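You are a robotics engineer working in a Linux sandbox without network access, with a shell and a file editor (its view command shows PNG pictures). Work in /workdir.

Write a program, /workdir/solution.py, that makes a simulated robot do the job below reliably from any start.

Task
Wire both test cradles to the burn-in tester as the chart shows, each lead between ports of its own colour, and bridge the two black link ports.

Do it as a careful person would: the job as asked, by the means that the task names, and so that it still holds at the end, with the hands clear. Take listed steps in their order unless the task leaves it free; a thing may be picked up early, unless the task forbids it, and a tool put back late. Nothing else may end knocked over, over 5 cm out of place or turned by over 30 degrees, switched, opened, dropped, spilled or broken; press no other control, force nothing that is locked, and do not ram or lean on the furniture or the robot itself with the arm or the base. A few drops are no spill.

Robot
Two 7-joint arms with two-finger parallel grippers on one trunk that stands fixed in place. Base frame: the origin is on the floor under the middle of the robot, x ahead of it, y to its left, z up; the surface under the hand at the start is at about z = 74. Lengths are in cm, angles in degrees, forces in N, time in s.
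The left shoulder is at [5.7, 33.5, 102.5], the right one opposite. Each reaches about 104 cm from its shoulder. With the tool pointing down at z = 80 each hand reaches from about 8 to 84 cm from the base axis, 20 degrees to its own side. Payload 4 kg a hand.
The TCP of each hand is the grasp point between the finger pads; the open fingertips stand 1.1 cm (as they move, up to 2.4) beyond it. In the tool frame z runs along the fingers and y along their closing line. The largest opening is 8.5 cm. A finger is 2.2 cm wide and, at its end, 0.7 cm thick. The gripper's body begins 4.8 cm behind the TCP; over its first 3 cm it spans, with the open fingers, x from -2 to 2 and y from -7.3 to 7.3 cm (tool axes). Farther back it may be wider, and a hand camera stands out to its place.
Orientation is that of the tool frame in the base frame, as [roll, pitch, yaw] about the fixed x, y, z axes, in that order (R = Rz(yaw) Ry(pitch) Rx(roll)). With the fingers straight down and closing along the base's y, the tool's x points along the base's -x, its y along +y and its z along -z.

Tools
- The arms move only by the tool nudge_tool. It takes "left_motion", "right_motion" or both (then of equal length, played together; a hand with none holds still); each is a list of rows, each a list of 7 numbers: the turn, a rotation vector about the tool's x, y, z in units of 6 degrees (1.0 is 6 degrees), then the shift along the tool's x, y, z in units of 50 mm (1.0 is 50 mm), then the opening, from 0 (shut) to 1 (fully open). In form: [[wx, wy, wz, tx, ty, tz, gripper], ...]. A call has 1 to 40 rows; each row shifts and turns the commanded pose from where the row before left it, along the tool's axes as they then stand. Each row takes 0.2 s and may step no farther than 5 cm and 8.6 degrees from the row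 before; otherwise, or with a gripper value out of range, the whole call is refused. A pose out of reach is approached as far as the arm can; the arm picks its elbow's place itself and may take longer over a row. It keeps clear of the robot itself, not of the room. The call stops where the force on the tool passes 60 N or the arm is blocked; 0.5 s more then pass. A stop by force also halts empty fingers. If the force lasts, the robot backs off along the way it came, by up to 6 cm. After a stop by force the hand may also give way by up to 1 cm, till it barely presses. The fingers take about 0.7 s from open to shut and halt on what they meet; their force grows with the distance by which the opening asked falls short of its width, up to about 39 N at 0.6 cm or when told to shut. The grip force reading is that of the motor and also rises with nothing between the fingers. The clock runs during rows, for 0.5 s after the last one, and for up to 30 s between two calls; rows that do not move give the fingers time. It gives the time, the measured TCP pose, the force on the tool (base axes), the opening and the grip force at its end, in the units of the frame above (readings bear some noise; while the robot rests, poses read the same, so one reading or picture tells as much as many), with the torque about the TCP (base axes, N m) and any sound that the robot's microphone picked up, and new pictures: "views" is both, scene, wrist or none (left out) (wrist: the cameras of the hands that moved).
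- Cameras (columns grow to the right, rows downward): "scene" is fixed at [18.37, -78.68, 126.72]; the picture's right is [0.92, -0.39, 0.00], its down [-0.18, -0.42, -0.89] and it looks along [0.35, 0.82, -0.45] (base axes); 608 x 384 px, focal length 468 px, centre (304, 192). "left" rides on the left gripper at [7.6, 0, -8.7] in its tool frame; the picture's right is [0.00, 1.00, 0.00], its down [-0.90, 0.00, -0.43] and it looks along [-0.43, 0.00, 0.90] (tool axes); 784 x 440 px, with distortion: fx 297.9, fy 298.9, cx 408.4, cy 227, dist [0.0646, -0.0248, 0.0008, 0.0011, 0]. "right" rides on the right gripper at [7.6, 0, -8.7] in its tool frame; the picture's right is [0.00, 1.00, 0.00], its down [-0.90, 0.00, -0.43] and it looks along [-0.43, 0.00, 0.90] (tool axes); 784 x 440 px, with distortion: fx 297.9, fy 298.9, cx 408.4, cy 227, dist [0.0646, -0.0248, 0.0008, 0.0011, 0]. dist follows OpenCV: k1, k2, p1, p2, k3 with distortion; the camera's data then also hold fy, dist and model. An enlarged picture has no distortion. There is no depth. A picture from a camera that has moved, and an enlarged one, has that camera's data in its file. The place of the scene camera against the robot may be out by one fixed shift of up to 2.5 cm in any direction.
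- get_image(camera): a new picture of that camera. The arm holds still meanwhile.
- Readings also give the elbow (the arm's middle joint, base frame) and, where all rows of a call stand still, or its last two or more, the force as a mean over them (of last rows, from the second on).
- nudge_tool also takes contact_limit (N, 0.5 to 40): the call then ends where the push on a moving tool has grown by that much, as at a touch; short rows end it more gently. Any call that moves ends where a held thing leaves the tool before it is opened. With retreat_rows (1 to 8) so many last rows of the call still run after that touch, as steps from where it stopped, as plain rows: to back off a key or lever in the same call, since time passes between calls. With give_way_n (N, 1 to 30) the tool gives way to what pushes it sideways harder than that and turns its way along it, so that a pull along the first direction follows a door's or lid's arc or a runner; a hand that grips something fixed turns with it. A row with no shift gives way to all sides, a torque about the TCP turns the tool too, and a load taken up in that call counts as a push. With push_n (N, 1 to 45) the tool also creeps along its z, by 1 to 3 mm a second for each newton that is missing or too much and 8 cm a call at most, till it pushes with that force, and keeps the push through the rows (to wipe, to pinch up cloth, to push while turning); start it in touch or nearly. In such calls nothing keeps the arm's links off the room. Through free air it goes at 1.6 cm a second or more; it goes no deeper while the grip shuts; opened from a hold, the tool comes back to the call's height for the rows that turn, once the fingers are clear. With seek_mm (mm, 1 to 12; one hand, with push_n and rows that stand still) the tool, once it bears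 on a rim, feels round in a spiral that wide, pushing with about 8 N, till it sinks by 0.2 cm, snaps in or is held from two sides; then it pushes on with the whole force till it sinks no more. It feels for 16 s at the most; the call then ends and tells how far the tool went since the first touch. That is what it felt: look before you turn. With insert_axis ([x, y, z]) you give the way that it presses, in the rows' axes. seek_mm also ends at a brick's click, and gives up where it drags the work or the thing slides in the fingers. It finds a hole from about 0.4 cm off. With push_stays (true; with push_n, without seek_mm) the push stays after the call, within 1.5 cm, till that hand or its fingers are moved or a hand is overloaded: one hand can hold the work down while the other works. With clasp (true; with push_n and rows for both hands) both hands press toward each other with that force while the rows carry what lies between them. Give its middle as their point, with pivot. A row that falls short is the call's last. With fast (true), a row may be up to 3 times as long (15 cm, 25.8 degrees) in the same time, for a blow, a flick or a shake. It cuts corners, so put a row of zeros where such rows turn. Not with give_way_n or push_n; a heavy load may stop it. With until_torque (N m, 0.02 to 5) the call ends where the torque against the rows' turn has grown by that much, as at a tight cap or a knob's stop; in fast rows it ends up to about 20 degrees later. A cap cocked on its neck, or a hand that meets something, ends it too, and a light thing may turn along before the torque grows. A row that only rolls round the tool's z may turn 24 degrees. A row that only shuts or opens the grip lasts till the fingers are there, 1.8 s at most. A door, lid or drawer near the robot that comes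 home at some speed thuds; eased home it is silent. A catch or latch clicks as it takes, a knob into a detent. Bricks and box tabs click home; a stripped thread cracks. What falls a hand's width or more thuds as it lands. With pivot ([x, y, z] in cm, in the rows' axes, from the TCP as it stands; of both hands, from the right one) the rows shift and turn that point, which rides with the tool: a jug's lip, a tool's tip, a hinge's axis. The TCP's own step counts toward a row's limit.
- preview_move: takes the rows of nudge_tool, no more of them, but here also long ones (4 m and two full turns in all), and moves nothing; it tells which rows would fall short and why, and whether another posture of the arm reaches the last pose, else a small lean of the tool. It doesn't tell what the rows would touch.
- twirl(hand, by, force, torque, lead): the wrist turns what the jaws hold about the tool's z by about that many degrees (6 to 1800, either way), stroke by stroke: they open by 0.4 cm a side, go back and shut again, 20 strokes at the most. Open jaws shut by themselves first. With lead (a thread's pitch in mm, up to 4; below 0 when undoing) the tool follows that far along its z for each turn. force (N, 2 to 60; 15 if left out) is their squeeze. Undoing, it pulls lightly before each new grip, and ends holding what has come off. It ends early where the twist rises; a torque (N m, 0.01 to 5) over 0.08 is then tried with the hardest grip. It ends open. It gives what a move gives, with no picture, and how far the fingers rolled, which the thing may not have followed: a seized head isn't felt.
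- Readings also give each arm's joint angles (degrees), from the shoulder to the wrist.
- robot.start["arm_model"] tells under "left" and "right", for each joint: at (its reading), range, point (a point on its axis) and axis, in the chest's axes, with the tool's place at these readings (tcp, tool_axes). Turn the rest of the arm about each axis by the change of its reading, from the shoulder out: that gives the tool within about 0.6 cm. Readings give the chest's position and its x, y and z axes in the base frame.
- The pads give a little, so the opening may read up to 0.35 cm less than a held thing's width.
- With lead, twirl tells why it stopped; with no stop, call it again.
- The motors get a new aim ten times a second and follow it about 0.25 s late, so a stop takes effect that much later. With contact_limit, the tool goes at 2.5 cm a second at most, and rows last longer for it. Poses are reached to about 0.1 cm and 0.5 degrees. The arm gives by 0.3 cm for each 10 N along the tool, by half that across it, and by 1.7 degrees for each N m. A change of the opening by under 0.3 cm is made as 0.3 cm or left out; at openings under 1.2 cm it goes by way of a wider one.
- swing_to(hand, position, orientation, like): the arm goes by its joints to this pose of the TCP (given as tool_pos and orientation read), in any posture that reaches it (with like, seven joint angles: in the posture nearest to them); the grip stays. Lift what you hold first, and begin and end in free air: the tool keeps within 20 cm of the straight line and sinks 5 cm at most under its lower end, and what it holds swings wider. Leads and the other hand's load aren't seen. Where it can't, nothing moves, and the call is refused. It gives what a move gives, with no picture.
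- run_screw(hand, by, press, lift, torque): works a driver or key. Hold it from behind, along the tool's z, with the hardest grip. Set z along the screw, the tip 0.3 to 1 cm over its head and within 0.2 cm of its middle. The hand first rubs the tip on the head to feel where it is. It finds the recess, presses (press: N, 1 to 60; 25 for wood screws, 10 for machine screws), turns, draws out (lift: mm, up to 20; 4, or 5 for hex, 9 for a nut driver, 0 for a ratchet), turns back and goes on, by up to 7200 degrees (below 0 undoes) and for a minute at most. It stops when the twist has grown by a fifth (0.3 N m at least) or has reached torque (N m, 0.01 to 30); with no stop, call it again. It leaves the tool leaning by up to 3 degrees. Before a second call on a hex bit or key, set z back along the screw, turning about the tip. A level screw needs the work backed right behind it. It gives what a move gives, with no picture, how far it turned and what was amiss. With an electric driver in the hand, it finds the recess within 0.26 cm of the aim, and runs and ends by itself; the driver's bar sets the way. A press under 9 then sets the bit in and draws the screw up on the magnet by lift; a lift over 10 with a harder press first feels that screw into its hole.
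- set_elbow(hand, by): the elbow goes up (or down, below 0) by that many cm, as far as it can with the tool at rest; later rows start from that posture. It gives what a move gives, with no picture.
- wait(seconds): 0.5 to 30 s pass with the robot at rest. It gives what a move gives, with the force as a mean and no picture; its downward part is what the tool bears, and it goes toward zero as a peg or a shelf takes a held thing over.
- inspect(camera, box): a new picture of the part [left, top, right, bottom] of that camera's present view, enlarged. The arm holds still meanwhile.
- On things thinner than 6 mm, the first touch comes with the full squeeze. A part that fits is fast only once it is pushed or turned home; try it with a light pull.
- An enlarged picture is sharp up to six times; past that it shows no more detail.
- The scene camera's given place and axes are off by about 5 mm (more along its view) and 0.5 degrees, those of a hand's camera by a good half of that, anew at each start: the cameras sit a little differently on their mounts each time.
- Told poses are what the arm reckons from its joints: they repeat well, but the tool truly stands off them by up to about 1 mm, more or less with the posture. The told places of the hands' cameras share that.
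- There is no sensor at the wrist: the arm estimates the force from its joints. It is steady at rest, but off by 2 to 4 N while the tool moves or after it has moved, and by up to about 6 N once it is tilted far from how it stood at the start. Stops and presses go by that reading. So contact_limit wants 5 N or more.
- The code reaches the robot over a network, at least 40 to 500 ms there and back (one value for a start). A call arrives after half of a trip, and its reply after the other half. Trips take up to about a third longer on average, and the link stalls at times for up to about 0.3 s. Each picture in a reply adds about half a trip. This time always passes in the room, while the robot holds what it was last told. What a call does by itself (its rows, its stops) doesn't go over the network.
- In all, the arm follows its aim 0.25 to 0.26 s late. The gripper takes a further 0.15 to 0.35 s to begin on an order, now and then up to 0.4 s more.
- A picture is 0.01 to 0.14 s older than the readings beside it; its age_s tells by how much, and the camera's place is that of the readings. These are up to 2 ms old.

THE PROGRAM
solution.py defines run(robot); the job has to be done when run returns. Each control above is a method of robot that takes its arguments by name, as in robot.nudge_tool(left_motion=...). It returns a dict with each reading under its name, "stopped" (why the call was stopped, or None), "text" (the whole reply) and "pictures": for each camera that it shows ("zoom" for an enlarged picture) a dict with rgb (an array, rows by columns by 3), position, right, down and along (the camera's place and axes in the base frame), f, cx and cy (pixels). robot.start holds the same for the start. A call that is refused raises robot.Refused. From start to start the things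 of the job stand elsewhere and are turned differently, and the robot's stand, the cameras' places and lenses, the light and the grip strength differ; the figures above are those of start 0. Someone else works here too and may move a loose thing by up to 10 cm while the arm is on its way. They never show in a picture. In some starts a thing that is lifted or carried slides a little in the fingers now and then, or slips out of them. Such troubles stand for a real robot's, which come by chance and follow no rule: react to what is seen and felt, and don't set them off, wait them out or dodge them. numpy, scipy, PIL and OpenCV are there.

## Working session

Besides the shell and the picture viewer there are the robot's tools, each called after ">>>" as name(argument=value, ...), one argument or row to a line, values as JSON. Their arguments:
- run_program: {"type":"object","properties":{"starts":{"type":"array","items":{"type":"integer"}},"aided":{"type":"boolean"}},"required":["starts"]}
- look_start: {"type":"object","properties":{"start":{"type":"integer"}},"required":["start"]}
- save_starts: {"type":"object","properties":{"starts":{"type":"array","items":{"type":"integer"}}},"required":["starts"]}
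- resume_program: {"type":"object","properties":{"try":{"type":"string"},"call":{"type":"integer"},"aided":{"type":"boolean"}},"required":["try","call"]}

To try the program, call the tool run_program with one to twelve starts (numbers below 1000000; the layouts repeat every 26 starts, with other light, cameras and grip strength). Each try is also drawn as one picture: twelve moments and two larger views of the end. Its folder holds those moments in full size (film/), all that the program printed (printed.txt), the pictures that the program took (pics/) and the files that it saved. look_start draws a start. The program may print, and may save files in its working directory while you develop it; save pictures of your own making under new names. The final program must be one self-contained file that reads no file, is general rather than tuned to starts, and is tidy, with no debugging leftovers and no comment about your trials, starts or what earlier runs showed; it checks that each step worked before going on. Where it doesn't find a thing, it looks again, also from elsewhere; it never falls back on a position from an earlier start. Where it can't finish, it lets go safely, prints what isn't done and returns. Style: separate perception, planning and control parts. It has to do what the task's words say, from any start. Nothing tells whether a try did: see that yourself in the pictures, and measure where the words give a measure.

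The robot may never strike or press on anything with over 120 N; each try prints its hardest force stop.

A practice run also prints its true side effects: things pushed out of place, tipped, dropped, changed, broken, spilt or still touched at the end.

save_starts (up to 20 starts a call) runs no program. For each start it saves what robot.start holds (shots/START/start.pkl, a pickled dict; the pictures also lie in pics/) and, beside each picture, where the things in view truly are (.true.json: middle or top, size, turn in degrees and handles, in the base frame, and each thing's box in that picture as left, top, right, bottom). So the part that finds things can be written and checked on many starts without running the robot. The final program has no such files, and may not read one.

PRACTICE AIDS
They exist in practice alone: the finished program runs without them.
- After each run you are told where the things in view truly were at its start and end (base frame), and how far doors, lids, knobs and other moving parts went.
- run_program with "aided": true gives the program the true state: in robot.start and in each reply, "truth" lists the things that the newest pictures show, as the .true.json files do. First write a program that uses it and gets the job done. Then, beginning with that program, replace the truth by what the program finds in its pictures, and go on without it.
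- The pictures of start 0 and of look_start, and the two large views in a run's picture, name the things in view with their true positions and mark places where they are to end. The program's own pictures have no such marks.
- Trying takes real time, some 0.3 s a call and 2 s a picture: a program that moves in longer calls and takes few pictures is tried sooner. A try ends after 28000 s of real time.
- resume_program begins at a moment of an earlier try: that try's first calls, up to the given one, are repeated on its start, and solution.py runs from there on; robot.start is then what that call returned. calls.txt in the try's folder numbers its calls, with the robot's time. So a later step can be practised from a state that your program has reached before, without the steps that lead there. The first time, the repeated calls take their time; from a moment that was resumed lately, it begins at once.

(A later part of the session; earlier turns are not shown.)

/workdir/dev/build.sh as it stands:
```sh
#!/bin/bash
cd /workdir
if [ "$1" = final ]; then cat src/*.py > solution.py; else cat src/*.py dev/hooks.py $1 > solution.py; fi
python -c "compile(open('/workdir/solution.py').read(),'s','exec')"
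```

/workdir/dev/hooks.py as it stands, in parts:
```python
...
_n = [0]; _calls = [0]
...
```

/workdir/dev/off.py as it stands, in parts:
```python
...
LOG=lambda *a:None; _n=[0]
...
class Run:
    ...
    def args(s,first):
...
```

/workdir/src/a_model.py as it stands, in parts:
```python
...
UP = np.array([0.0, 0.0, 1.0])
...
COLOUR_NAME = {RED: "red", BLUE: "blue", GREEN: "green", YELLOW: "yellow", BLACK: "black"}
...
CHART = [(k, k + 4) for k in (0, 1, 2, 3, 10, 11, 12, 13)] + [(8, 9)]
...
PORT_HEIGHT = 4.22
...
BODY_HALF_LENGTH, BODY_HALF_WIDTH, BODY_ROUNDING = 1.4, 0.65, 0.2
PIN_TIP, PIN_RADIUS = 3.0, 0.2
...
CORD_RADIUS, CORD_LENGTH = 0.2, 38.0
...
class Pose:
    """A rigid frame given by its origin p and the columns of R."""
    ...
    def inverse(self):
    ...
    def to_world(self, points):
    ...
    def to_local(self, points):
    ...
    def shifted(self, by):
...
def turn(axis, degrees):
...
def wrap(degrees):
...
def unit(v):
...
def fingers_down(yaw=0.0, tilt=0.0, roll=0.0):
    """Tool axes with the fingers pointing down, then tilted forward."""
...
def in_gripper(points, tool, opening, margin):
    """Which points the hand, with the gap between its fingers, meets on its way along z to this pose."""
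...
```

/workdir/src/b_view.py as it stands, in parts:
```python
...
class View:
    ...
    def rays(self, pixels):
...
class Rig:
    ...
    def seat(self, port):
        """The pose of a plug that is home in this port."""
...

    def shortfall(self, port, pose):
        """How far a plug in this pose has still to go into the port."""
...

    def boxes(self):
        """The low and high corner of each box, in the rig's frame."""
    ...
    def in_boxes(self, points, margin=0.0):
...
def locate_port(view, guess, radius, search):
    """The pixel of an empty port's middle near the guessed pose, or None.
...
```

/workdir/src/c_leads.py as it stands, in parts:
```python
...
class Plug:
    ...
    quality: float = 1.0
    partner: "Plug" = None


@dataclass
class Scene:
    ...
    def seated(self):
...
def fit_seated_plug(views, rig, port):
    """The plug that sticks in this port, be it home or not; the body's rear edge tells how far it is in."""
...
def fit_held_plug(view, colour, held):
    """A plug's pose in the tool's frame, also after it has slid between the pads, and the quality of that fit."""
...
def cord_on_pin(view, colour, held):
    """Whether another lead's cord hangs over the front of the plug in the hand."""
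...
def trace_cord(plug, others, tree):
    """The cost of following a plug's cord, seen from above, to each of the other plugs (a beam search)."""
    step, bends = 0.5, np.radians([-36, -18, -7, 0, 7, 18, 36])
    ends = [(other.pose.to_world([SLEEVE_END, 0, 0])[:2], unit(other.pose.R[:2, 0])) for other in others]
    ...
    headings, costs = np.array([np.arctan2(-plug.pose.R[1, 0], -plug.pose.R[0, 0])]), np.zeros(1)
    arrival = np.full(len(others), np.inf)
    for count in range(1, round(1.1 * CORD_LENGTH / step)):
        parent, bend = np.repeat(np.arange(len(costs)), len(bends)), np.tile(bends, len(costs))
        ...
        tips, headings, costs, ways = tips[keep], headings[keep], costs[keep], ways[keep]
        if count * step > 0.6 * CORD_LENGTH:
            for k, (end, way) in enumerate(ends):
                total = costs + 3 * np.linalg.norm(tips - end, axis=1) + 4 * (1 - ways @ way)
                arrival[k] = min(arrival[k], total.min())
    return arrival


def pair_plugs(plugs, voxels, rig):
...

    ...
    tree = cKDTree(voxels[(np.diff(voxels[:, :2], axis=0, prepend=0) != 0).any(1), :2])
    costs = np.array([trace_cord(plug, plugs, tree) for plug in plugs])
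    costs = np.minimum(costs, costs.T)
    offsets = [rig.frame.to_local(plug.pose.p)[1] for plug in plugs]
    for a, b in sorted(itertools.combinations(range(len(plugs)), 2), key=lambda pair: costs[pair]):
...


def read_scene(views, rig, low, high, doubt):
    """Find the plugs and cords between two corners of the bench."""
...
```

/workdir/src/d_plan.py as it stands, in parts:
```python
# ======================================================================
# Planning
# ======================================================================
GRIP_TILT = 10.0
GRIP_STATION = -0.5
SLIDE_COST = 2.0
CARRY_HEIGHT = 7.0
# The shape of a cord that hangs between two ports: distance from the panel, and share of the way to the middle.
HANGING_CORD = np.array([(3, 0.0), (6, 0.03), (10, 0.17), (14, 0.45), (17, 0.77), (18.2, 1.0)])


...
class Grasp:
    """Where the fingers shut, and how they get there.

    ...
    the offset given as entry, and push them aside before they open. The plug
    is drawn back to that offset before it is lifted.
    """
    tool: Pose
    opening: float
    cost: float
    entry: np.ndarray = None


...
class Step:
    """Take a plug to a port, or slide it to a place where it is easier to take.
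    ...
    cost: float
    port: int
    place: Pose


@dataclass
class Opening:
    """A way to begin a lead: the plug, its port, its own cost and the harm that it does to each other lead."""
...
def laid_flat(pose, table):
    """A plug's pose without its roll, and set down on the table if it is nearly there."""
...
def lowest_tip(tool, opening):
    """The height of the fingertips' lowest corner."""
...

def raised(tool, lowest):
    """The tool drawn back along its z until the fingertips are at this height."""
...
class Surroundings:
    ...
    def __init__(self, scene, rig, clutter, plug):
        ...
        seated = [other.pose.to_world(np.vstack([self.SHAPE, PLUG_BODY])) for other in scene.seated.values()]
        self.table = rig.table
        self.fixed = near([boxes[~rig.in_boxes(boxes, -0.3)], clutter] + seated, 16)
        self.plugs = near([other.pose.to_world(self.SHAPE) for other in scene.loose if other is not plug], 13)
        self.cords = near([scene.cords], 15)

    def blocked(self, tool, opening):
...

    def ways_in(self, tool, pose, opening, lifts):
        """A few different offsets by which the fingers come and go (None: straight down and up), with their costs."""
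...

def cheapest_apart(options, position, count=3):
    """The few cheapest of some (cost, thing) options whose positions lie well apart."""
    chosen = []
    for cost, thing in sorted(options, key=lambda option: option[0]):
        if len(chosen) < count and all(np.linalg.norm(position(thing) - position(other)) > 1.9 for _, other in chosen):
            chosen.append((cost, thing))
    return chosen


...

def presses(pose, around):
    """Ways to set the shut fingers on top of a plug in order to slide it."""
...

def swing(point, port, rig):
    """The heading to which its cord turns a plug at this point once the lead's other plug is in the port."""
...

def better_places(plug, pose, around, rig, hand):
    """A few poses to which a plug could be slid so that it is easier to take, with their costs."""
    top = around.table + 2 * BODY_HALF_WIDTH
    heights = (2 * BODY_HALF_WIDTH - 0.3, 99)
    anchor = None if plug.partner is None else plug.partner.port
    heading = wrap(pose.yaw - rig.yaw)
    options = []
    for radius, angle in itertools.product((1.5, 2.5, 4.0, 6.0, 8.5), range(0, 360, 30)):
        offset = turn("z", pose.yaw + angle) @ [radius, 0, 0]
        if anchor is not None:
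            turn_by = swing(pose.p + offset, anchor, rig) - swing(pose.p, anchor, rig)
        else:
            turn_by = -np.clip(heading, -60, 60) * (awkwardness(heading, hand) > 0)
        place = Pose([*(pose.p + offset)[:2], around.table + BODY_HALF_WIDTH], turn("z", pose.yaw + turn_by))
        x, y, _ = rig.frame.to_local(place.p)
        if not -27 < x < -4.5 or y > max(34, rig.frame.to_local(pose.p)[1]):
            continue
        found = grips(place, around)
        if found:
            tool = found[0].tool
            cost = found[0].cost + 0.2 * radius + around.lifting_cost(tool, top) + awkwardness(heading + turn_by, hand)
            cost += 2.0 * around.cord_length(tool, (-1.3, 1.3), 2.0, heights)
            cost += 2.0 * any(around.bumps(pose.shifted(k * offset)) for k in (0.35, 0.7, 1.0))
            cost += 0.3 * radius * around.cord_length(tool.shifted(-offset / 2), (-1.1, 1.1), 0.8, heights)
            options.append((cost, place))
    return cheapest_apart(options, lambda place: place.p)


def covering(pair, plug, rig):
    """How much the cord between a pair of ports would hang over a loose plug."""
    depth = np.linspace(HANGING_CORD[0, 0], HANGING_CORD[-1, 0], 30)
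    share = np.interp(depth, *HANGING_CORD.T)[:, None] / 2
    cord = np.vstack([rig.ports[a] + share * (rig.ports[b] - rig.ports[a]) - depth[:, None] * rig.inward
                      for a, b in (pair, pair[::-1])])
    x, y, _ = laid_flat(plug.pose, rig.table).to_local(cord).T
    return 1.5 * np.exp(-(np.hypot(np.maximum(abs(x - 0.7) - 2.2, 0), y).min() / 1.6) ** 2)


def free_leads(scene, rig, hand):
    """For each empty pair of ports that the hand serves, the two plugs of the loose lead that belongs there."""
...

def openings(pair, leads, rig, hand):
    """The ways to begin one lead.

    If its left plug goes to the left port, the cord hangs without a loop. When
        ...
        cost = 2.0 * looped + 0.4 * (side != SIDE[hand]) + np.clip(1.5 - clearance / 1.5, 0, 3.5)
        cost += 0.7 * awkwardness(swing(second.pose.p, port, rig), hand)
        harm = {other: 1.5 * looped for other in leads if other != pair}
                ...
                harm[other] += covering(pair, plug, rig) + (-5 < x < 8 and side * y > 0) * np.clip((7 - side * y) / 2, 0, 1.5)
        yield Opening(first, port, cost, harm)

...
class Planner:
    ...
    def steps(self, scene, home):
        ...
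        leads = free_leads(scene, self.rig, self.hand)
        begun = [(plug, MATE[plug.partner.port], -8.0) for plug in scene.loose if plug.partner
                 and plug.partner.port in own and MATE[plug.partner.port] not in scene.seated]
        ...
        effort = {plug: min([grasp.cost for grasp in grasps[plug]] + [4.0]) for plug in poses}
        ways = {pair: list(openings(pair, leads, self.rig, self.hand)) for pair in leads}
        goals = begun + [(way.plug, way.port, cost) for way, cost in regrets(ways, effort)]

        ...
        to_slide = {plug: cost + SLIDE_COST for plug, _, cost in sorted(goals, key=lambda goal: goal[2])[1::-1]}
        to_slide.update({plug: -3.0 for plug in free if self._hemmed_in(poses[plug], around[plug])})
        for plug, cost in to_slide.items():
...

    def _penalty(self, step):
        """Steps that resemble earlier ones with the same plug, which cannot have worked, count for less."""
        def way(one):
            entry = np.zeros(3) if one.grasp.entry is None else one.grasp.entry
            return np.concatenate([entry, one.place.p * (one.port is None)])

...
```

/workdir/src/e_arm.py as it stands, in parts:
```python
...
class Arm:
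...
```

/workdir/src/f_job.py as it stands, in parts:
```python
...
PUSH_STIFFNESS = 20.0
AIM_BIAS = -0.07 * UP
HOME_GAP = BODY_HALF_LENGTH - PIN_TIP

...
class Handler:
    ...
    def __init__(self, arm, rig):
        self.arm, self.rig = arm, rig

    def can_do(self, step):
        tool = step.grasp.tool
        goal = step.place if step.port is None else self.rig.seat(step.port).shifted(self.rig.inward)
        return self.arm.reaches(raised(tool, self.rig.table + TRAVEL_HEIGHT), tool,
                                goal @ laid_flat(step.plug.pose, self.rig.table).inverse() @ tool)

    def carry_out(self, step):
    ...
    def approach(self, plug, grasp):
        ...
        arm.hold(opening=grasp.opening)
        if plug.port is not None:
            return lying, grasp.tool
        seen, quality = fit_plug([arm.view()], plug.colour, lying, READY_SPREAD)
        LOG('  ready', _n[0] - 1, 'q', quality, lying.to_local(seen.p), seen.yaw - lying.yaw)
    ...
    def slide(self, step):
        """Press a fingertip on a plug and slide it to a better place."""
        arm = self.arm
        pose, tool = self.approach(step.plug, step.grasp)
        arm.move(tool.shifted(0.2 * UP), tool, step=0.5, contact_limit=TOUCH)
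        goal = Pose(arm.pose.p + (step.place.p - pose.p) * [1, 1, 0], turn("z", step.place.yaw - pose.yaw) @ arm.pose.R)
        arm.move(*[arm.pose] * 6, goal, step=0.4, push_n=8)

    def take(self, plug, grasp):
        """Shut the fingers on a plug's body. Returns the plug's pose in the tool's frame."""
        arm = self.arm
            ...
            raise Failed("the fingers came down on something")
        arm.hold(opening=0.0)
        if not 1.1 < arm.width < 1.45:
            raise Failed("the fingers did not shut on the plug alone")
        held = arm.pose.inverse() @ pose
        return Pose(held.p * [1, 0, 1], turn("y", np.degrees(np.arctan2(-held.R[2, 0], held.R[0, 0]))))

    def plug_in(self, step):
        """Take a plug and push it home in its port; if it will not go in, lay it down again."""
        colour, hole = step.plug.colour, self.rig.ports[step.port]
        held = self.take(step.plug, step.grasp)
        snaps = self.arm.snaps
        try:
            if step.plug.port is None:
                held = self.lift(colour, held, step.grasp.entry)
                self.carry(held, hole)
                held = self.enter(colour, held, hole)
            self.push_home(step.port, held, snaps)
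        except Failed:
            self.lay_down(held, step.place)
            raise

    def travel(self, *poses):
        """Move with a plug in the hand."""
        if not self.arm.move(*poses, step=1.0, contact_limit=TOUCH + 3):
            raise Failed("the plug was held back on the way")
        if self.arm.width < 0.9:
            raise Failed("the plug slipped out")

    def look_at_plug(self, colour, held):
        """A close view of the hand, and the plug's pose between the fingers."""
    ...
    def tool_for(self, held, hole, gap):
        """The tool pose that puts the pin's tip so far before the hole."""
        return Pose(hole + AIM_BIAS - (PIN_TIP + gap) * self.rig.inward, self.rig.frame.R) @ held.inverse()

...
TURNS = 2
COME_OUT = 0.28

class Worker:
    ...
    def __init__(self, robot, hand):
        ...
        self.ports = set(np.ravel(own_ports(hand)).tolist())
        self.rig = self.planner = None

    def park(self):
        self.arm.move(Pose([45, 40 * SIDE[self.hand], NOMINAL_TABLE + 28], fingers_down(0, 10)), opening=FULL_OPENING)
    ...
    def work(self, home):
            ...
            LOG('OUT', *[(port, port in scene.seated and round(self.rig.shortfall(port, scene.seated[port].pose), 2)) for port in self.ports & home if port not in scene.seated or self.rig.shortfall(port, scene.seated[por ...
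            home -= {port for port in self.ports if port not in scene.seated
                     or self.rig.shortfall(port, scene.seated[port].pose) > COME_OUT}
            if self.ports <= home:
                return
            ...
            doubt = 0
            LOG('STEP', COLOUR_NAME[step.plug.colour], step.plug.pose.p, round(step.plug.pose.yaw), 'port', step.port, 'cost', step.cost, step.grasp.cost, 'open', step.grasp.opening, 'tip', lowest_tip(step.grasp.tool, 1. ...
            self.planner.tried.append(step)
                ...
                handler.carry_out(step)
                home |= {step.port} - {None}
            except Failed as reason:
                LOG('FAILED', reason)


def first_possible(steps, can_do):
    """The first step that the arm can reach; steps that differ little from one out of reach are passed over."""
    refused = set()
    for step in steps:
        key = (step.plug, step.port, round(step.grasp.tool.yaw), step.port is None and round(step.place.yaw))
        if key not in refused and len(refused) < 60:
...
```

```bash
cd /workdir && python - <<'E'
p='src/c_leads.py'; s=open(p).read()
s=s.replace('''    partner: "Plug" = None
''','''    partner: "Plug" = None
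    cord: np.ndarray = None
''',1)
s=s.replace('''    """The cost of following a plug's cord, seen from above, to each of the other plugs (a beam search)."""
''','''    """Follow a plug's cord, seen from above, by a beam search.

    Returns the cost of arriving at each of the other plugs, and the first stretch of the cord.
    """
''')
s=s.replace('''    arrival = np.full(len(others), np.inf)
    for count in range(1, round(1.1 * CORD_LENGTH / step)):''','''    arrival, beginnings = np.full(len(others), np.inf), tips[:, None]
    for count in range(1, round(1.1 * CORD_LENGTH / step)):''')
s=s.replace('''        if count * step > 0.6 * CORD_LENGTH:
            for k, (end, way) in enumerate(ends):
                total = costs + 3 * np.linalg.norm(tips - end, axis=1) + 4 * (1 - ways @ way)
                arrival[k] = min(arrival[k], total.min())
    return arrival
''','''        if count * step <= 14:
            beginnings = np.concatenate([beginnings[parent[keep]], tips[:, None]], axis=1)
        if count * step > 0.6 * CORD_LENGTH:
            for k, (end, way) in enumerate(ends):
                total = costs + 3 * np.linalg.norm(tips - end, axis=1) + 4 * (1 - ways @ way)
                arrival[k] = min(arrival[k], total.min())
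    return arrival, beginnings[0]
''')
s=s.replace('''    costs = np.array([trace_cord(plug, plugs, tree) for plug in plugs])
    costs = np.minimum(costs, costs.T)
''','''    costs = np.zeros((len(plugs),) * 2)
    for k, plug in enumerate(plugs):
        costs[k], plug.cord = trace_cord(plug, plugs, tree)
    costs = np.minimum(costs, costs.T)
''')
open(p,'w').write(s)

p='src/b_view.py'; s=open(p).read()
s=s.replace('''    def shortfall(self''','''    def depth(self, points):
        """How far points lie in front of the panels."""
        return -self.frame.to_local(points)[..., 0]

    def shortfall(self''',1)
open(p,'w').write(s)

p='src/d_plan.py'; s=open(p).read()
s=s.replace('''CARRY_HEIGHT = 7.0
''','''CARRY_HEIGHT = 7.0
# Nearer to the panels than this, a loose plug can get shut in under the seated ones.
SAFE_DEPTH = 8.5
''',1)
s=s.replace('''    is drawn back to that offset before it is lifted.
    """
    tool: Pose
    opening: float
    cost: float
    entry: np.ndarray = None
''','''    is drawn back to that offset before it is lifted. Fingers that press on the
    plug's cord can only tow it, in about the direction given.
    """
    tool: Pose
    opening: float
    cost: float
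    entry: np.ndarray = None
    tow: np.ndarray = None
''')
s=s.replace('''    port: int
    place: Pose


@dataclass
class Opening''','''    port: int
    place: Pose


@dataclass
class Opening''')
s=s.replace('''        self.table = rig.table
        self.fixed = near([boxes[~rig.in_boxes(boxes, -0.3)], clutter] + seated, 16)
        self.plugs = near([other.pose.to_world(self.SHAPE) for other in scene.loose if other is not plug], 13)
        self.cords = near([scene.cords], 15)
''','''        self.rig, self.table = rig, rig.table
        self.fixed = near([boxes[~rig.in_boxes(boxes, -0.3)], clutter] + seated, 18)
        self.plugs = near([other.pose.to_world(self.SHAPE) for other in scene.loose if other is not plug], 18)
        self.cords = near([scene.cords], 20)
''')
a=s.index('    def ways_in('); b=s.index('def cheapest_apart')
s=s[:a]+'''    def overhang(self, tool, half_width, top):
        """The cost of the cords that hang where the fingers stand; near their ports they give way least."""
        stiffness = 1 + np.clip((SAFE_DEPTH + 1 - self.rig.depth(tool.p)) / 3, 0, 2)
        return stiffness * self.cord_length(tool, (-1.3, 1.3), half_width, (top - self.table - 0.3, 99))

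    def ways_in(self, tool, pose, opening, lifts):
        """A few different offsets by which the fingers come and go (None: straight down and up), with their costs."""
        top = pose.p[2] + BODY_HALF_WIDTH
        in_the_way = self.overhang(tool, opening / 2 + 0.7, top)
        straight = 2.0 * in_the_way + lifts * self.lifting_cost(tool, top)
        level, options = sweeping_pose(tool, top), []
        for radius, angle in itertools.product((1.2, 2.0, 3.0, 4.2, 5.5) if straight > 0.8 else (2.0,), range(0, 360, 30)):
            offset = turn("z", tool.yaw + angle) @ [radius, 0, 0]
            if any(self.blocked(level.shifted(k * offset), 0.0) for k in (1.0, 0.5, 0.0)):
                continue
            cost = 0.6 + 0.2 * radius + 0.12 * in_the_way + 2.0 * self.overhang(level.shifted(offset), 1.2, top)
            cost += 0.15 * max(radius - 1.2, 0) * self.overhang(level.shifted(offset / 2), 0.8, top)
            if lifts:
                cost += self.lifting_cost(tool.shifted(offset), top) + 0.3 * max(np.cos(np.radians(angle)), 0)
                cost += 1.0 * (self.bumps(pose.shifted(offset)) or self.blocked(tool.shifted(offset), 1.3))
                cost += 9.0 * in_gripper(self.fixed, tool.shifted(offset), 1.3, 0.2).any()
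            options.append((cost, offset))
        return [(straight, None)] + cheapest_apart(options, lambda offset: offset)


'''+s[b:]
s=s.replace('''def cheapest_apart(options, position, count=3):
    """The few cheapest of some (cost, thing) options whose positions lie well apart."""
    chosen = []
    for cost, thing in sorted(options, key=lambda option: option[0]):
        if len(chosen) < count and all(np.linalg.norm(position(thing) - position(other)) > 1.9 for _, other in chosen):
            chosen.append((cost, thing))
    return chosen
''','''def cheapest_apart(options, position, allowed=lambda thing: True):
    """The three cheapest of some (cost, thing) options whose positions lie well apart."""
    chosen = []
    for cost, thing in sorted(options, key=lambda option: option[0]):
        if all(np.linalg.norm(position(thing) - position(other)) > 1.9 for _, other in chosen) and allowed(thing):
            chosen.append((cost, thing))
            if len(chosen) == 3:
                break
    return chosen
''')
s=s.replace('''def raised(tool, lowest):''','''def plain_grip(pose, opening):
    """The tool pose in which the fingers hold a plug best."""
    return tool_through(pose.to_world([GRIP_STATION, 0, 0]), pose.R @ fingers_down(0, GRIP_TILT),
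                        pose.p[2] - BODY_HALF_WIDTH + 0.2, opening)


def raised(tool, lowest):''',1)
a=s.index('def presses('); b=s.index('def swing(')
s=s[:a]+'''def presses(plug, pose, around):
    """Ways to set the shut fingers on top of a plug or of its cord, in order to slide it."""
    top = pose.p[2] + BODY_HALF_WIDTH
    spots = [(pose.to_world([station, side, BODY_HALF_WIDTH]), None, -0.4 * station + 0.2 * (side != 0))
             for station in (0, -0.9, -1.6) for side in (0, 0.35, -0.35)]
    for k in (3, 6, 10, 14, 18) if plug.cord is not None else ():
        way = np.append(unit(plug.cord[k + 1] - plug.cord[k - 1]), 0)
        spots.append((np.append(plug.cord[k], around.table + 2 * CORD_RADIUS), way, 1.0 + 0.03 * k))
    found = {}
    for (spot, tow, penalty), skew in itertools.product(spots, (0, 45, -45, 90, -90, 135, -135, 180)):
        tool = tool_through(spot, fingers_down(pose.yaw + skew), spot[2], 0.0)
        if abs(tool.yaw) < 130 and not around.blocked(tool, 0.0):
            cost = penalty + abs(tool.yaw) / 200 + min(0.2 * in_gripper(around.plugs, tool.shifted(-0.8 * UP), 0.0, 0.1).sum(), 3)
            if tow is not None:
                cost += max(around.cord_length(tool, (-1.2, 1.2), 0.9, (0, 1.0)) - 2.8, 0)
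            found.setdefault(None if tow is None else tuple(spot), []).append(Grasp(tool, 0.0, cost, tow=tow))
    result = []
    for group in found.values():
        group = sorted(group, key=lambda grasp: grasp.cost)[:6]
        for extra, entry in around.ways_in(group[0].tool, pose, 0.6, lifts=False):
            result += [Grasp(grasp.tool, 0.0, grasp.cost + extra, entry, grasp.tow) for grasp in group]
    return result


def slid_tool(grasp, pose, place):
    """Where the tool ends when it slides a plug from one pose to another."""
    spin = turn("z", place.yaw - pose.yaw) if grasp.tow is None else np.eye(3)
    return Pose(grasp.tool.p + (place.p - pose.p) * [1, 1, 0], spin @ grasp.tool.R)


def can_slide(grasp, pose, place, around):
    """Whether the fingers would get the plug to this place without running into anything."""
    offset = (place.p - pose.p) * [1, 1, 0]
    if grasp.tow is not None and (np.linalg.norm(offset) < 3 or unit(offset) @ grasp.tow < 0.75):
        return False
    tools = (grasp.tool.shifted(0.3 * offset), grasp.tool.shifted(0.6 * offset), slid_tool(grasp, pose, place))
    return not any(around.blocked(tool, 0.0) for tool in tools)


'''+s[b:]
a=s.index('def better_places('); b=s.index('def free_leads(')
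s=s[:a]+'''def better_places(plug, pose, around, rig, hand):
    """Poses to which a plug could be slid so that it is easier to take, with their costs."""
    top = around.table + 2 * BODY_HALF_WIDTH
    anchor = None if plug.partner is None else plug.partner.port
    heading = wrap(pose.yaw - rig.yaw)
    options = []
    for radius, angle in itertools.product((1.5, 2.5, 4.0, 6.0, 8.5), range(0, 360, 30)):
        offset = turn("z", pose.yaw + angle) @ [radius, 0, 0]
        if anchor is not None:
            turn_by = swing(pose.p + offset, anchor, rig) - swing(pose.p, anchor, rig)
        else:
            turn_by = -np.clip(heading, -60, 60) * (awkwardness(heading, hand) > 0)
        place = Pose([*(pose.p + offset)[:2], around.table + BODY_HALF_WIDTH], turn("z", pose.yaw + turn_by))
        x, y, _ = rig.frame.to_local(place.p)
        if not -27 < x < -4.5 or y > max(34, rig.frame.to_local(pose.p)[1]):
            continue
        found = grips(place, around)
        tool = found[0].tool if found else plain_grip(place, 2.1)
        cost = (found[0].cost if found else 4.0) + 0.2 * radius + awkwardness(heading + turn_by, hand)
        cost += min(2.0 * around.overhang(tool, 2.0, top) + around.lifting_cost(tool, top), 1.0 + 0.3 * around.overhang(tool, 2.0, top))
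        cost += (0.7 if anchor is None else 0.25) * max(SAFE_DEPTH + 2.5 + x, 0)
        cost += 2.0 * any(around.bumps(pose.shifted(k * offset)) for k in (0.35, 0.7, 1.0))
        cost += 0.15 * abs(offset @ rig.leftward) * around.overhang(tool.shifted(-offset / 2), 0.8, top)
        options.append((cost, place))
    return options


def covering(pair, pose, rig):
    """How much the cord between a pair of ports would hang over a loose plug in this pose."""
    depth = np.linspace(HANGING_CORD[0, 0], HANGING_CORD[-1, 0], 30)
    share = np.interp(depth, *HANGING_CORD.T)[:, None] / 2
    cord = np.vstack([rig.ports[a] + share * (rig.ports[b] - rig.ports[a]) - depth[:, None] * rig.inward
                      for a, b in (pair, pair[::-1])])
    x, y, _ = laid_flat(pose, rig.table).to_local(cord).T
    gap = np.hypot(np.maximum(abs(x - 0.7) - 2.2, 0), y).min()
    return (1.5 + np.clip((SAFE_DEPTH + 2 - rig.depth(pose.p)) / 2, 0, 2)) * np.exp(-(gap / 1.8) ** 2)


'''+s[b:]
s=s.replace('''def openings(pair, leads, rig, hand):''','''def openings(pair, leads, wired, rig, hand):''')
s=s.replace('''    """The ways to begin one lead.
''','''    """The ways to begin one of the free leads, given the pairs of ports that are wired already.
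''')
a=s.index("        cost += 0.7 * awkwardness(swing"); b=s.index("        yield Opening(")
s=s[:a]+'''        heading = swing(second.pose.p, port, rig)
        swung = Pose(second.pose.p + 2.5 * rig.inward + 2.5 * side * rig.leftward, turn("z", rig.yaw + heading / 2))
        cost += 0.7 * awkwardness(heading, hand) + sum(covering(done, swung, rig) for done in wired)
        harm = {other: 1.5 * looped for other in leads if other != pair}
        for other in harm:
            for plug in leads[other]:
                x, y, _ = (plug.pose.p - second.pose.p) @ rig.frame.R
                harm[other] += covering(pair, plug.pose, rig) + (-5 < x < 8 and side * y > 0) * np.clip((7 - side * y) / 2, 0, 1.5)
'''+s[b:]
s=s.replace('''        ways = {pair: list(openings(pair, leads, self.rig, self.hand)) for pair in leads}
''','''        wired = [pair for pair in CHART if set(pair) <= set(scene.seated)]
        ways = {pair: list(openings(pair, leads, wired, self.rig, self.hand)) for pair in leads}
''')
a=s.index("        to_slide.update("); b=s.index("    def _penalty(")
s=s[:a]+'''        to_slide.update({plug: -4.0 for plug in free if self.rig.depth(plug.pose.p) < SAFE_DEPTH
                         or around[plug].blocked(plain_grip(poses[plug], 2.1), 2.1)})
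        for plug, cost in to_slide.items():
            steps += self._slides(plug, poses[plug], around[plug], cost)
        return sorted(steps, key=lambda step: step.cost + self._penalty(step))

    def _slides(self, plug, pose, around, cost):
        places, chosen = better_places(plug, pose, around, self.rig, self.hand), {}
        for grasp in presses(plug, pose, around):
            if grasp.tool not in chosen:
                chosen[grasp.tool] = cheapest_apart(places, lambda place: place.p,
                                                    lambda place: can_slide(grasp, pose, place, around))
            yield from (Step(plug, grasp, cost + extra + grasp.cost, None, place) for extra, place in chosen[grasp.tool])

    def _reseating(self, plug):
        place = plug.pose.shifted(-SAFE_DEPTH * self.rig.inward - (PORT_HEIGHT - BODY_HALF_WIDTH) * UP)
        return Step(plug, Grasp(plain_grip(plug.pose, 1.9), 1.9, 0.0), -6.0, plug.port, place)

'''+s[b:]
s=s.replace('''            return np.concatenate([entry, one.place.p * (one.port is None)])''','''            return np.concatenate([entry + one.grasp.tool.p - one.plug.pose.p, one.place.p * (one.port is None)])''')
open(p,'w').write(s)

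p='src/f_job.py'; s=open(p).read()
s=s.replace("AIM_BIAS = -0.07 * UP\n","").replace("hole + AIM_BIAS -","hole -")
s=s.replace('''        tool = step.grasp.tool
        goal = step.place if step.port is None else self.rig.seat(step.port).shifted(self.rig.inward)
        return self.arm.reaches(raised(tool, self.rig.table + TRAVEL_HEIGHT), tool,
                                goal @ laid_flat(step.plug.pose, self.rig.table).inverse() @ tool)
''','''        tool, pose = step.grasp.tool, laid_flat(step.plug.pose, self.rig.table)
        if step.port is None:
            goal = slid_tool(step.grasp, pose, step.place)
        else:
            goal = self.rig.seat(step.port).shifted(self.rig.inward) @ pose.inverse() @ tool
        return self.arm.reaches(raised(tool, self.rig.table + TRAVEL_HEIGHT), tool, goal)
''')
s=s.replace('''        if plug.port is not None:
            return lying, grasp.tool
''','''        if plug.port is not None or grasp.tow is not None:
            return lying, grasp.tool
''')
s=s.replace('''        """Press a fingertip on a plug and slide it to a better place."""
        arm = self.arm
        pose, tool = self.approach(step.plug, step.grasp)
        arm.move(tool.shifted(0.2 * UP), tool, step=0.5, contact_limit=TOUCH)
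        goal = Pose(arm.pose.p + (step.place.p - pose.p) * [1, 1, 0], turn("z", step.place.yaw - pose.yaw) @ arm.pose.R)
        arm.move(*[arm.pose] * 6, goal, step=0.4, push_n=8)
''','''        """Press the fingertips on a plug or on its cord and slide it to a better place."""
        arm = self.arm
        _, tool = self.approach(step.plug, step.grasp)
        arm.move(tool.shifted(0.2 * UP), tool, step=0.5, contact_limit=TOUCH)
        goal = slid_tool(step.grasp, laid_flat(step.plug.pose, self.rig.table), step.place)
        arm.move(*[arm.pose] * 6, Pose([*goal.p[:2], arm.pose.p[2]], goal.R), step=0.4, push_n=8)
''')
a=s.index("    def plug_in("); b=s.index("    def travel(")
s=s[:a]+'''    def plug_in(self, step):
        """Take a plug and push it home in its port; if it will not go in, lay it down again."""
        colour, hole = step.plug.colour, self.rig.ports[step.port]
        self.take(step.plug, step.grasp)
        try:
            if step.plug.port is None:
                self.lift(colour, step.grasp.entry)
                self.carry(hole)
            elif self.push_home(step.port, self.arm.snaps):
                return
            for _ in range(3):
                self.back_out(hole)
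                snaps = self.arm.snaps
                if self.enter(colour, hole) and self.push_home(step.port, snaps):
                    return
            raise Failed("the plug did not go home")
        except Failed:
            self.lay_down(step.place)
            raise

'''+s[b:]
s=s.replace('''        self.arm, self.rig = arm, rig

    def can_do''','''        self.arm, self.rig = arm, rig
        self.held = None

    def can_do''')
s=s.replace('''        """Shut the fingers on a plug's body. Returns the plug's pose in the tool's frame."""''','''        """Shut the fingers on a plug's body."""''')
s=s.replace('''        arm.hold(opening=0.0)
        if not 1.1 < arm.width < 1.45:
            raise Failed("the fingers did not shut on the plug alone")
        held = arm.pose.inverse() @ pose
        return Pose(held.p * [1, 0, 1], turn("y", np.degrees(np.arctan2(-held.R[2, 0], held.R[0, 0]))))
''','''        self.grip(pose)

    def grip(self, pose):
        """Shut the fingers on the plug that stands between them, and note its pose in the tool's frame."""
        self.arm.hold(opening=0.0)
        held = self.arm.pose.inverse() @ pose
        self.held = Pose(held.p * [1, 0, 1], turn("y", np.degrees(np.arctan2(-held.R[2, 0], held.R[0, 0]))))
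        if not 1.1 < self.arm.width < 1.45:
            raise Failed("the fingers did not shut on the plug alone")
''')
a=s.index("    def look_at_plug("); b=s.index("# ======================================================================\n# Control: the job")
s=s[:a]+'''    def look_at_plug(self, colour):
        """Take a close view of the hand and find how the plug sits between the fingers."""
        view = self.arm.view(ZOOM_BOX)
        seen, quality = fit_held_plug(view, colour, self.held)
        LOG('  sight', view.index, 'q', quality, (self.held.inverse() @ seen).p, Rotation.from_matrix(self.held.R.T @ seen.R).as_rotvec(degrees=True))
        if quality > 0.4:
            self.held = seen
        tilt = np.degrees(np.arcsin(self.held.R[2, 0]))
        if quality < 0.3 or abs(tilt - GRIP_TILT) > 20:
            raise Failed("the plug has turned in the fingers")
        return view

    def lift(self, colour, aside):
        """Raise the plug; if a cord comes up with it, go down again and draw the plug out backward."""
        low = self.arm.pose.shifted(0.2 * UP)
        path = [low] if aside is None else [low, low.shifted(aside)]
        for _ in range(3):
            self.travel(*path, raised(path[-1], self.rig.table + CARRY_HEIGHT))
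            if not cord_on_pin(self.look_at_plug(colour), colour, self.held):
                return
            LOG('NOTE cord on pin', _n[0] - 1)
            low = path[-1].shifted(max(0.0, self.rig.table + BODY_HALF_WIDTH + 0.2 - (path[-1] @ self.held).p[2]) * UP)
            path = [low, low.shifted(-3.0 * (low @ self.held).R[:, 0] * [1, 1, 0])]
        raise Failed("a cord hangs over the plug")

    def tool_for(self, hole, gap):
        """The tool pose that puts the pin's tip so far before the hole."""
        return Pose(hole - (PIN_TIP + gap) * self.rig.inward, self.rig.frame.R) @ self.held.inverse()

    def gap(self, hole):
        return (hole - (self.arm.pose @ self.held).to_world([PIN_TIP, 0, 0])) @ self.rig.inward

    def off_the_panels(self):
        """The tool's pose, drawn back if need be until the plug is well clear of the panels."""
        pose = self.arm.pose
        return pose.shifted(-max(0, PIN_TIP + 1.5 - self.rig.depth((pose @ self.held).p)) * self.rig.inward)

    def overhead(self, tool):
        return tool.shifted((self.rig.table + CARRY_HEIGHT - lowest_tip(tool, self.arm.width)) * UP)

    def carry(self, hole):
        """Take the plug over the others and bring it down in front of the hole."""
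        goal = self.tool_for(hole, 1.2)
        self.travel(self.off_the_panels(), self.overhead(goal), goal)

    def back_out(self, hole):
        """Draw the pin out of the hole, if it is at all near it."""
        for _ in range(3):
            if self.gap(hole) < 0.8:
                self.arm.move(self.arm.pose.shifted((self.gap(hole) - 1.4) * self.rig.inward), step=0.4)
        if self.gap(hole) < 0.8 or self.arm.width < 0.9:
            raise Failed("the plug would not come out again")

    def enter(self, colour, hole):
        """Aim the pin at the hole, both seen in one picture; True if it has gone in a little way."""
        arm, rig = self.arm, self.rig
        view = self.look_at_plug(colour)
        if cord_on_pin(view, colour, self.held):
            raise Failed("a cord hangs over the plug")
        pixel = locate_port(view, Pose(hole, rig.frame.R), 0.5, 0.45)
        LOG('  hole', None if pixel is None else pixel)
        if pixel is not None:
            ray = view.rays(pixel)
            hole = view.pose.p + ray * ((hole - view.pose.p) @ rig.inward) / (ray @ rig.inward)
        arm.move(self.tool_for(hole, 0.5), step=0.5, contact_limit=TOUCH)
        arm.move(self.tool_for(hole, -0.6), step=0.25, contact_limit=TOUCH)
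        LOG('  gap', self.gap(hole), arm.force)
        if self.gap(hole) > -0.3:
            arm.hold(rows=4, push_n=12, seek_mm=4, insert_axis=(rig.inward @ arm.pose.R).tolist())
            LOG('  seek gap', self.gap(hole))
        return self.gap(hole) < -0.3 and arm.width > 0.9

    def push_home(self, port, snaps):
        """Push until the plug lies against the panel and has snapped in, or withstands a pull; True if so.

        A plug that jams or slides in the fingers on the way is gripped anew where it sticks.
        """
        arm, inward, hole = self.arm, self.rig.inward, self.rig.ports[port]
        fast = False
        for overshoot, limit in ((1.2, 34), (1.8, 40), (2.0, 40)):
            arm.move(arm.pose.shifted((self.gap(hole) - HOME_GAP + overshoot) * inward), step=0.3, contact_limit=limit)
            LOG('  HOME', port, self.gap(hole) - HOME_GAP, arm.snaps > snaps, arm.force)
            arm.move(arm.pose.shifted(-max(-arm.force @ inward - 3, 0) / PUSH_STIFFNESS * inward), step=0.5)
            plug = fit_seated_plug([arm.view(ZOOM_BOX)], self.rig, port)
            felt, seen = self.gap(hole) - HOME_GAP, self.rig.shortfall(port, plug.pose)
            LOG('  relaxed', _n[0] - 1, felt, seen, arm.force)
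            if max(felt, 0) + seen < 0.45:
                if fast or arm.snaps > snaps:
                    return True
                start = arm.pose
                arm.move(start.shifted(-0.9 * inward), step=0.2)
                fast = (start.p - arm.pose.p) @ inward < 0.4
                LOG('NOTE pull', (start.p - arm.pose.p) @ inward, arm.force @ inward)
            elif max(felt, seen) < 1.0:
                LOG('NOTE regrip')
                arm.hold(opening=1.9)
                arm.move(plain_grip(plug.pose, 1.9), step=0.4, contact_limit=TOUCH)
                self.grip(plug.pose)
            else:
                break
        return False

    def lay_down(self, place):
        """Draw the plug out of any port and set it down on the table."""
        arm = self.arm
        if arm.width < 0.9:
            return
        for _ in range(2):
            arm.move(self.off_the_panels(), step=0.4)
        goal = Pose(plain_grip(place, arm.width).p + 0.3 * UP, fingers_down(place.yaw, GRIP_TILT))
        if np.linalg.norm((arm.pose.p - goal.p)[:2]) > 4:
            arm.move(self.overhead(arm.pose), self.overhead(goal), step=1.0, contact_limit=2 * TOUCH)
        arm.move(arm.pose.shifted(min(goal.p[2] - arm.pose.p[2], 0) * UP), step=0.8, contact_limit=TOUCH)


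'''+s[b:]
s=s.replace("COME_OUT = 0.28","COME_OUT = 0.3")
s=s.replace('''            home -= {port for port in self.ports if port not in scene.seated
                     or self.rig.shortfall(port, scene.seated[port].pose) > COME_OUT}
''','''            home -= {port for port in self.ports if port not in scene.seated
                     or self.rig.shortfall(port, scene.seated[port].pose) > self.allowance.get(port, COME_OUT)}
''')
s=s.replace('''        self.rig = self.planner = None
''','''        self.rig = self.planner = None
        self.allowance = {}
''')
s=s.replace('''                home |= {step.port} - {None}
            except Failed as reason:
                LOG('FAILED', reason)
''','''            except Failed as reason:
                print(f"A step with a {COLOUR_NAME[step.plug.colour]} plug is given up: {reason}.")
                LOG('FAILED', reason)
                continue
            if step.port is not None:
                home.add(step.port)
                self.allowance[step.port] = COME_OUT + 0.1 * (step.plug.port is not None)
''')
s=s.replace("> 0.2])","> 0.26])")
s=s.replace("'rank', [s is","'tow', step.grasp.tow is not None, 'rank', [s is")
s=s.replace("key = (step.plug, step.port, round(step.grasp.tool.yaw),","key = (step.plug, step.port, round(step.grasp.tool.yaw / 5),")
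s=s.replace('''                print(f"A step with a {COLOUR_NAME[step.plug.colour]} plug is given up: {reason}.")\n''','')
open(p,'w').write(s)
E
sed -i 's/+(f. r{rank}. if/+(" TOW" if "tow True" in l else "")+(f" r{rank}" if/' dev/sum.py; grep -n "TOW" dev/sum.py | cut -c1-50
cd dev && cat > t8.py <<'E'
from off import *
# t8.py run:first ... : best steps
for a in sys.argv[1:]:
    n,i=a.split(':'); R=Run(n); i=min(R.S,key=lambda x:abs(x[0][0]-int(i)))[0][0]
    views,rig,low,high,d=R.args(i); sc=read_scene(views,rig,low,high,0); t=time.time(); hand='left' if low[1]-rig.frame.p[1]>-30 else 'right'
    P=Planner(rig,np.zeros((0,3)),hand); st=P.steps(sc,set(sc.seated)); print(n,i,'%.1fs'%(time.time()-t),len(st),[(COLOUR_NAME[p.colour][:3],p.pose.p[:2].round().tolist(),round(p.pose.yaw),p.partner is not None) for p in sc.loose] if len(sc.loose)<4 else ''); seen=set()
    for s in st:
        k=(s.plug,s.port,s.grasp.tow is None)
        if k not in seen and len(seen)<3:
            seen.add(k); print('   ',COLOUR_NAME[s.plug.colour],s.plug.pose.p[:2].round(1),round(s.plug.pose.yaw),s.port,'%.1f g%.1f'%(s.cost,s.grasp.cost),s.grasp.entry,s.place.p[:2] if s.port is None else '','' if s.grasp.tow is None else ('TOW',s.grasp.tool.p[:2]))
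E
python t8.py 010_start100:118 010_start101:79 010_start101:99 010_start102:257 010_start104:264 010_start104:184 010_start100:9 010_start101:9
```

```text
14:            rows.append([f'{first} {c[:3]}({flo
010_start100 118 0.4s 396 
    red [61.  23.6] 16 None 0.4 g3.1 None [55.18 25.06] ('TOW', array([49.96, 20.35]))
    red [61.  23.6] 16 None 2.2 g5.2 [-0.06  5.5   0.  ] [58.69 31.76] 
010_start101 79 0.7s 992 
    yellow [66.6 34.4] 5 None -1.9 g2.2 [ 0.1 -1.2  0. ] [59.57 29.52] ('TOW', array([62.58, 34.03]))
    green [55.  37.4] -5 6 0.0 g0.0 None  
    green [55.  37.4] -5 2 2.0 g0.0 None  
010_start101 99 0.3s 300 
    yellow [66.5 34.4] 4 None -0.2 g3.1 [-0.91  0.78  0.  ] [62.8  26.75] ('TOW', array([55.63, 31.59]))
010_start102 257 0.4s 312 [('yel', [65.0, -3.0], 65, True)]
    yellow [65.2 -3.1] 65 None -0.6 g0.9 None [58.22 -8.  ] 
    yellow [65.2 -3.1] 65 None 1.6 g3.2 [ 2.3  -1.93  0.  ] [58.22 -8.  ] ('TOW', array([63.5 , -6.73]))
010_start104 264 0.1s 72 [('blu', [63.0, -0.0], 66, True)]
    blue [62.9 -0. ] 66 None 6.4 g3.4 [-1.18  1.62  0.  ] [56.05 -5.03] ('TOW', array([57.05, -9.82]))
010_start104 184 0.8s 1092 [('blu', [59.0, -11.0], 7, True), ('blu', [59.0, -7.0], 8, True), ('yel', [59.0, -16.0], -36, False)]
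    blue [58.6 -7.2] 8 None -0.4 g1.3 None [50.18 -8.35] ('TOW', array([53.16, -7.96]))
    blue [58.6 -7.2] 8 11 0.8 g2.8 [1.15 2.77 0.  ]  
    blue [ 59.  -10.8] 7 None 1.3 g1.3 None [51.15 -7.52] ('TOW', array([52.9 , -7.99]))
010_start100 9 1.6s 3856 
    green [58.5 28.8] 0 None -2.3 g0.0 None [53.25 31.8 ] 
    green [59.2 32.9] 1 None -2.3 g0.0 None [53.24 32.77] 
    red [58.8 19.4] -5 None -2.3 g0.0 None [52.81 19.89] 
010_start101 9 1.7s 3700 
    black [61.6  6.4] -19 None -2.9 g0.1 None [57.68  5.65] 
    yellow [62.4 29.4] -12 None -2.7 g0.1 None [56.72 27.57] 
    yellow [64.1 33.1] -13 None -2.2 g0.1 None [58.34 31.36] 
```

```bash
cd /workdir && sed -i 's/MATE\[plug.partner.port\], -8.0)/MATE[plug.partner.port], -14.0)/' src/d_plan.py && python -m pyflakes <(cat src/*.py) 2>&1 | grep -v "LOG\|'_n'" | head; dev/build.sh
```

```text
python3.13: No module named pyflakes
```

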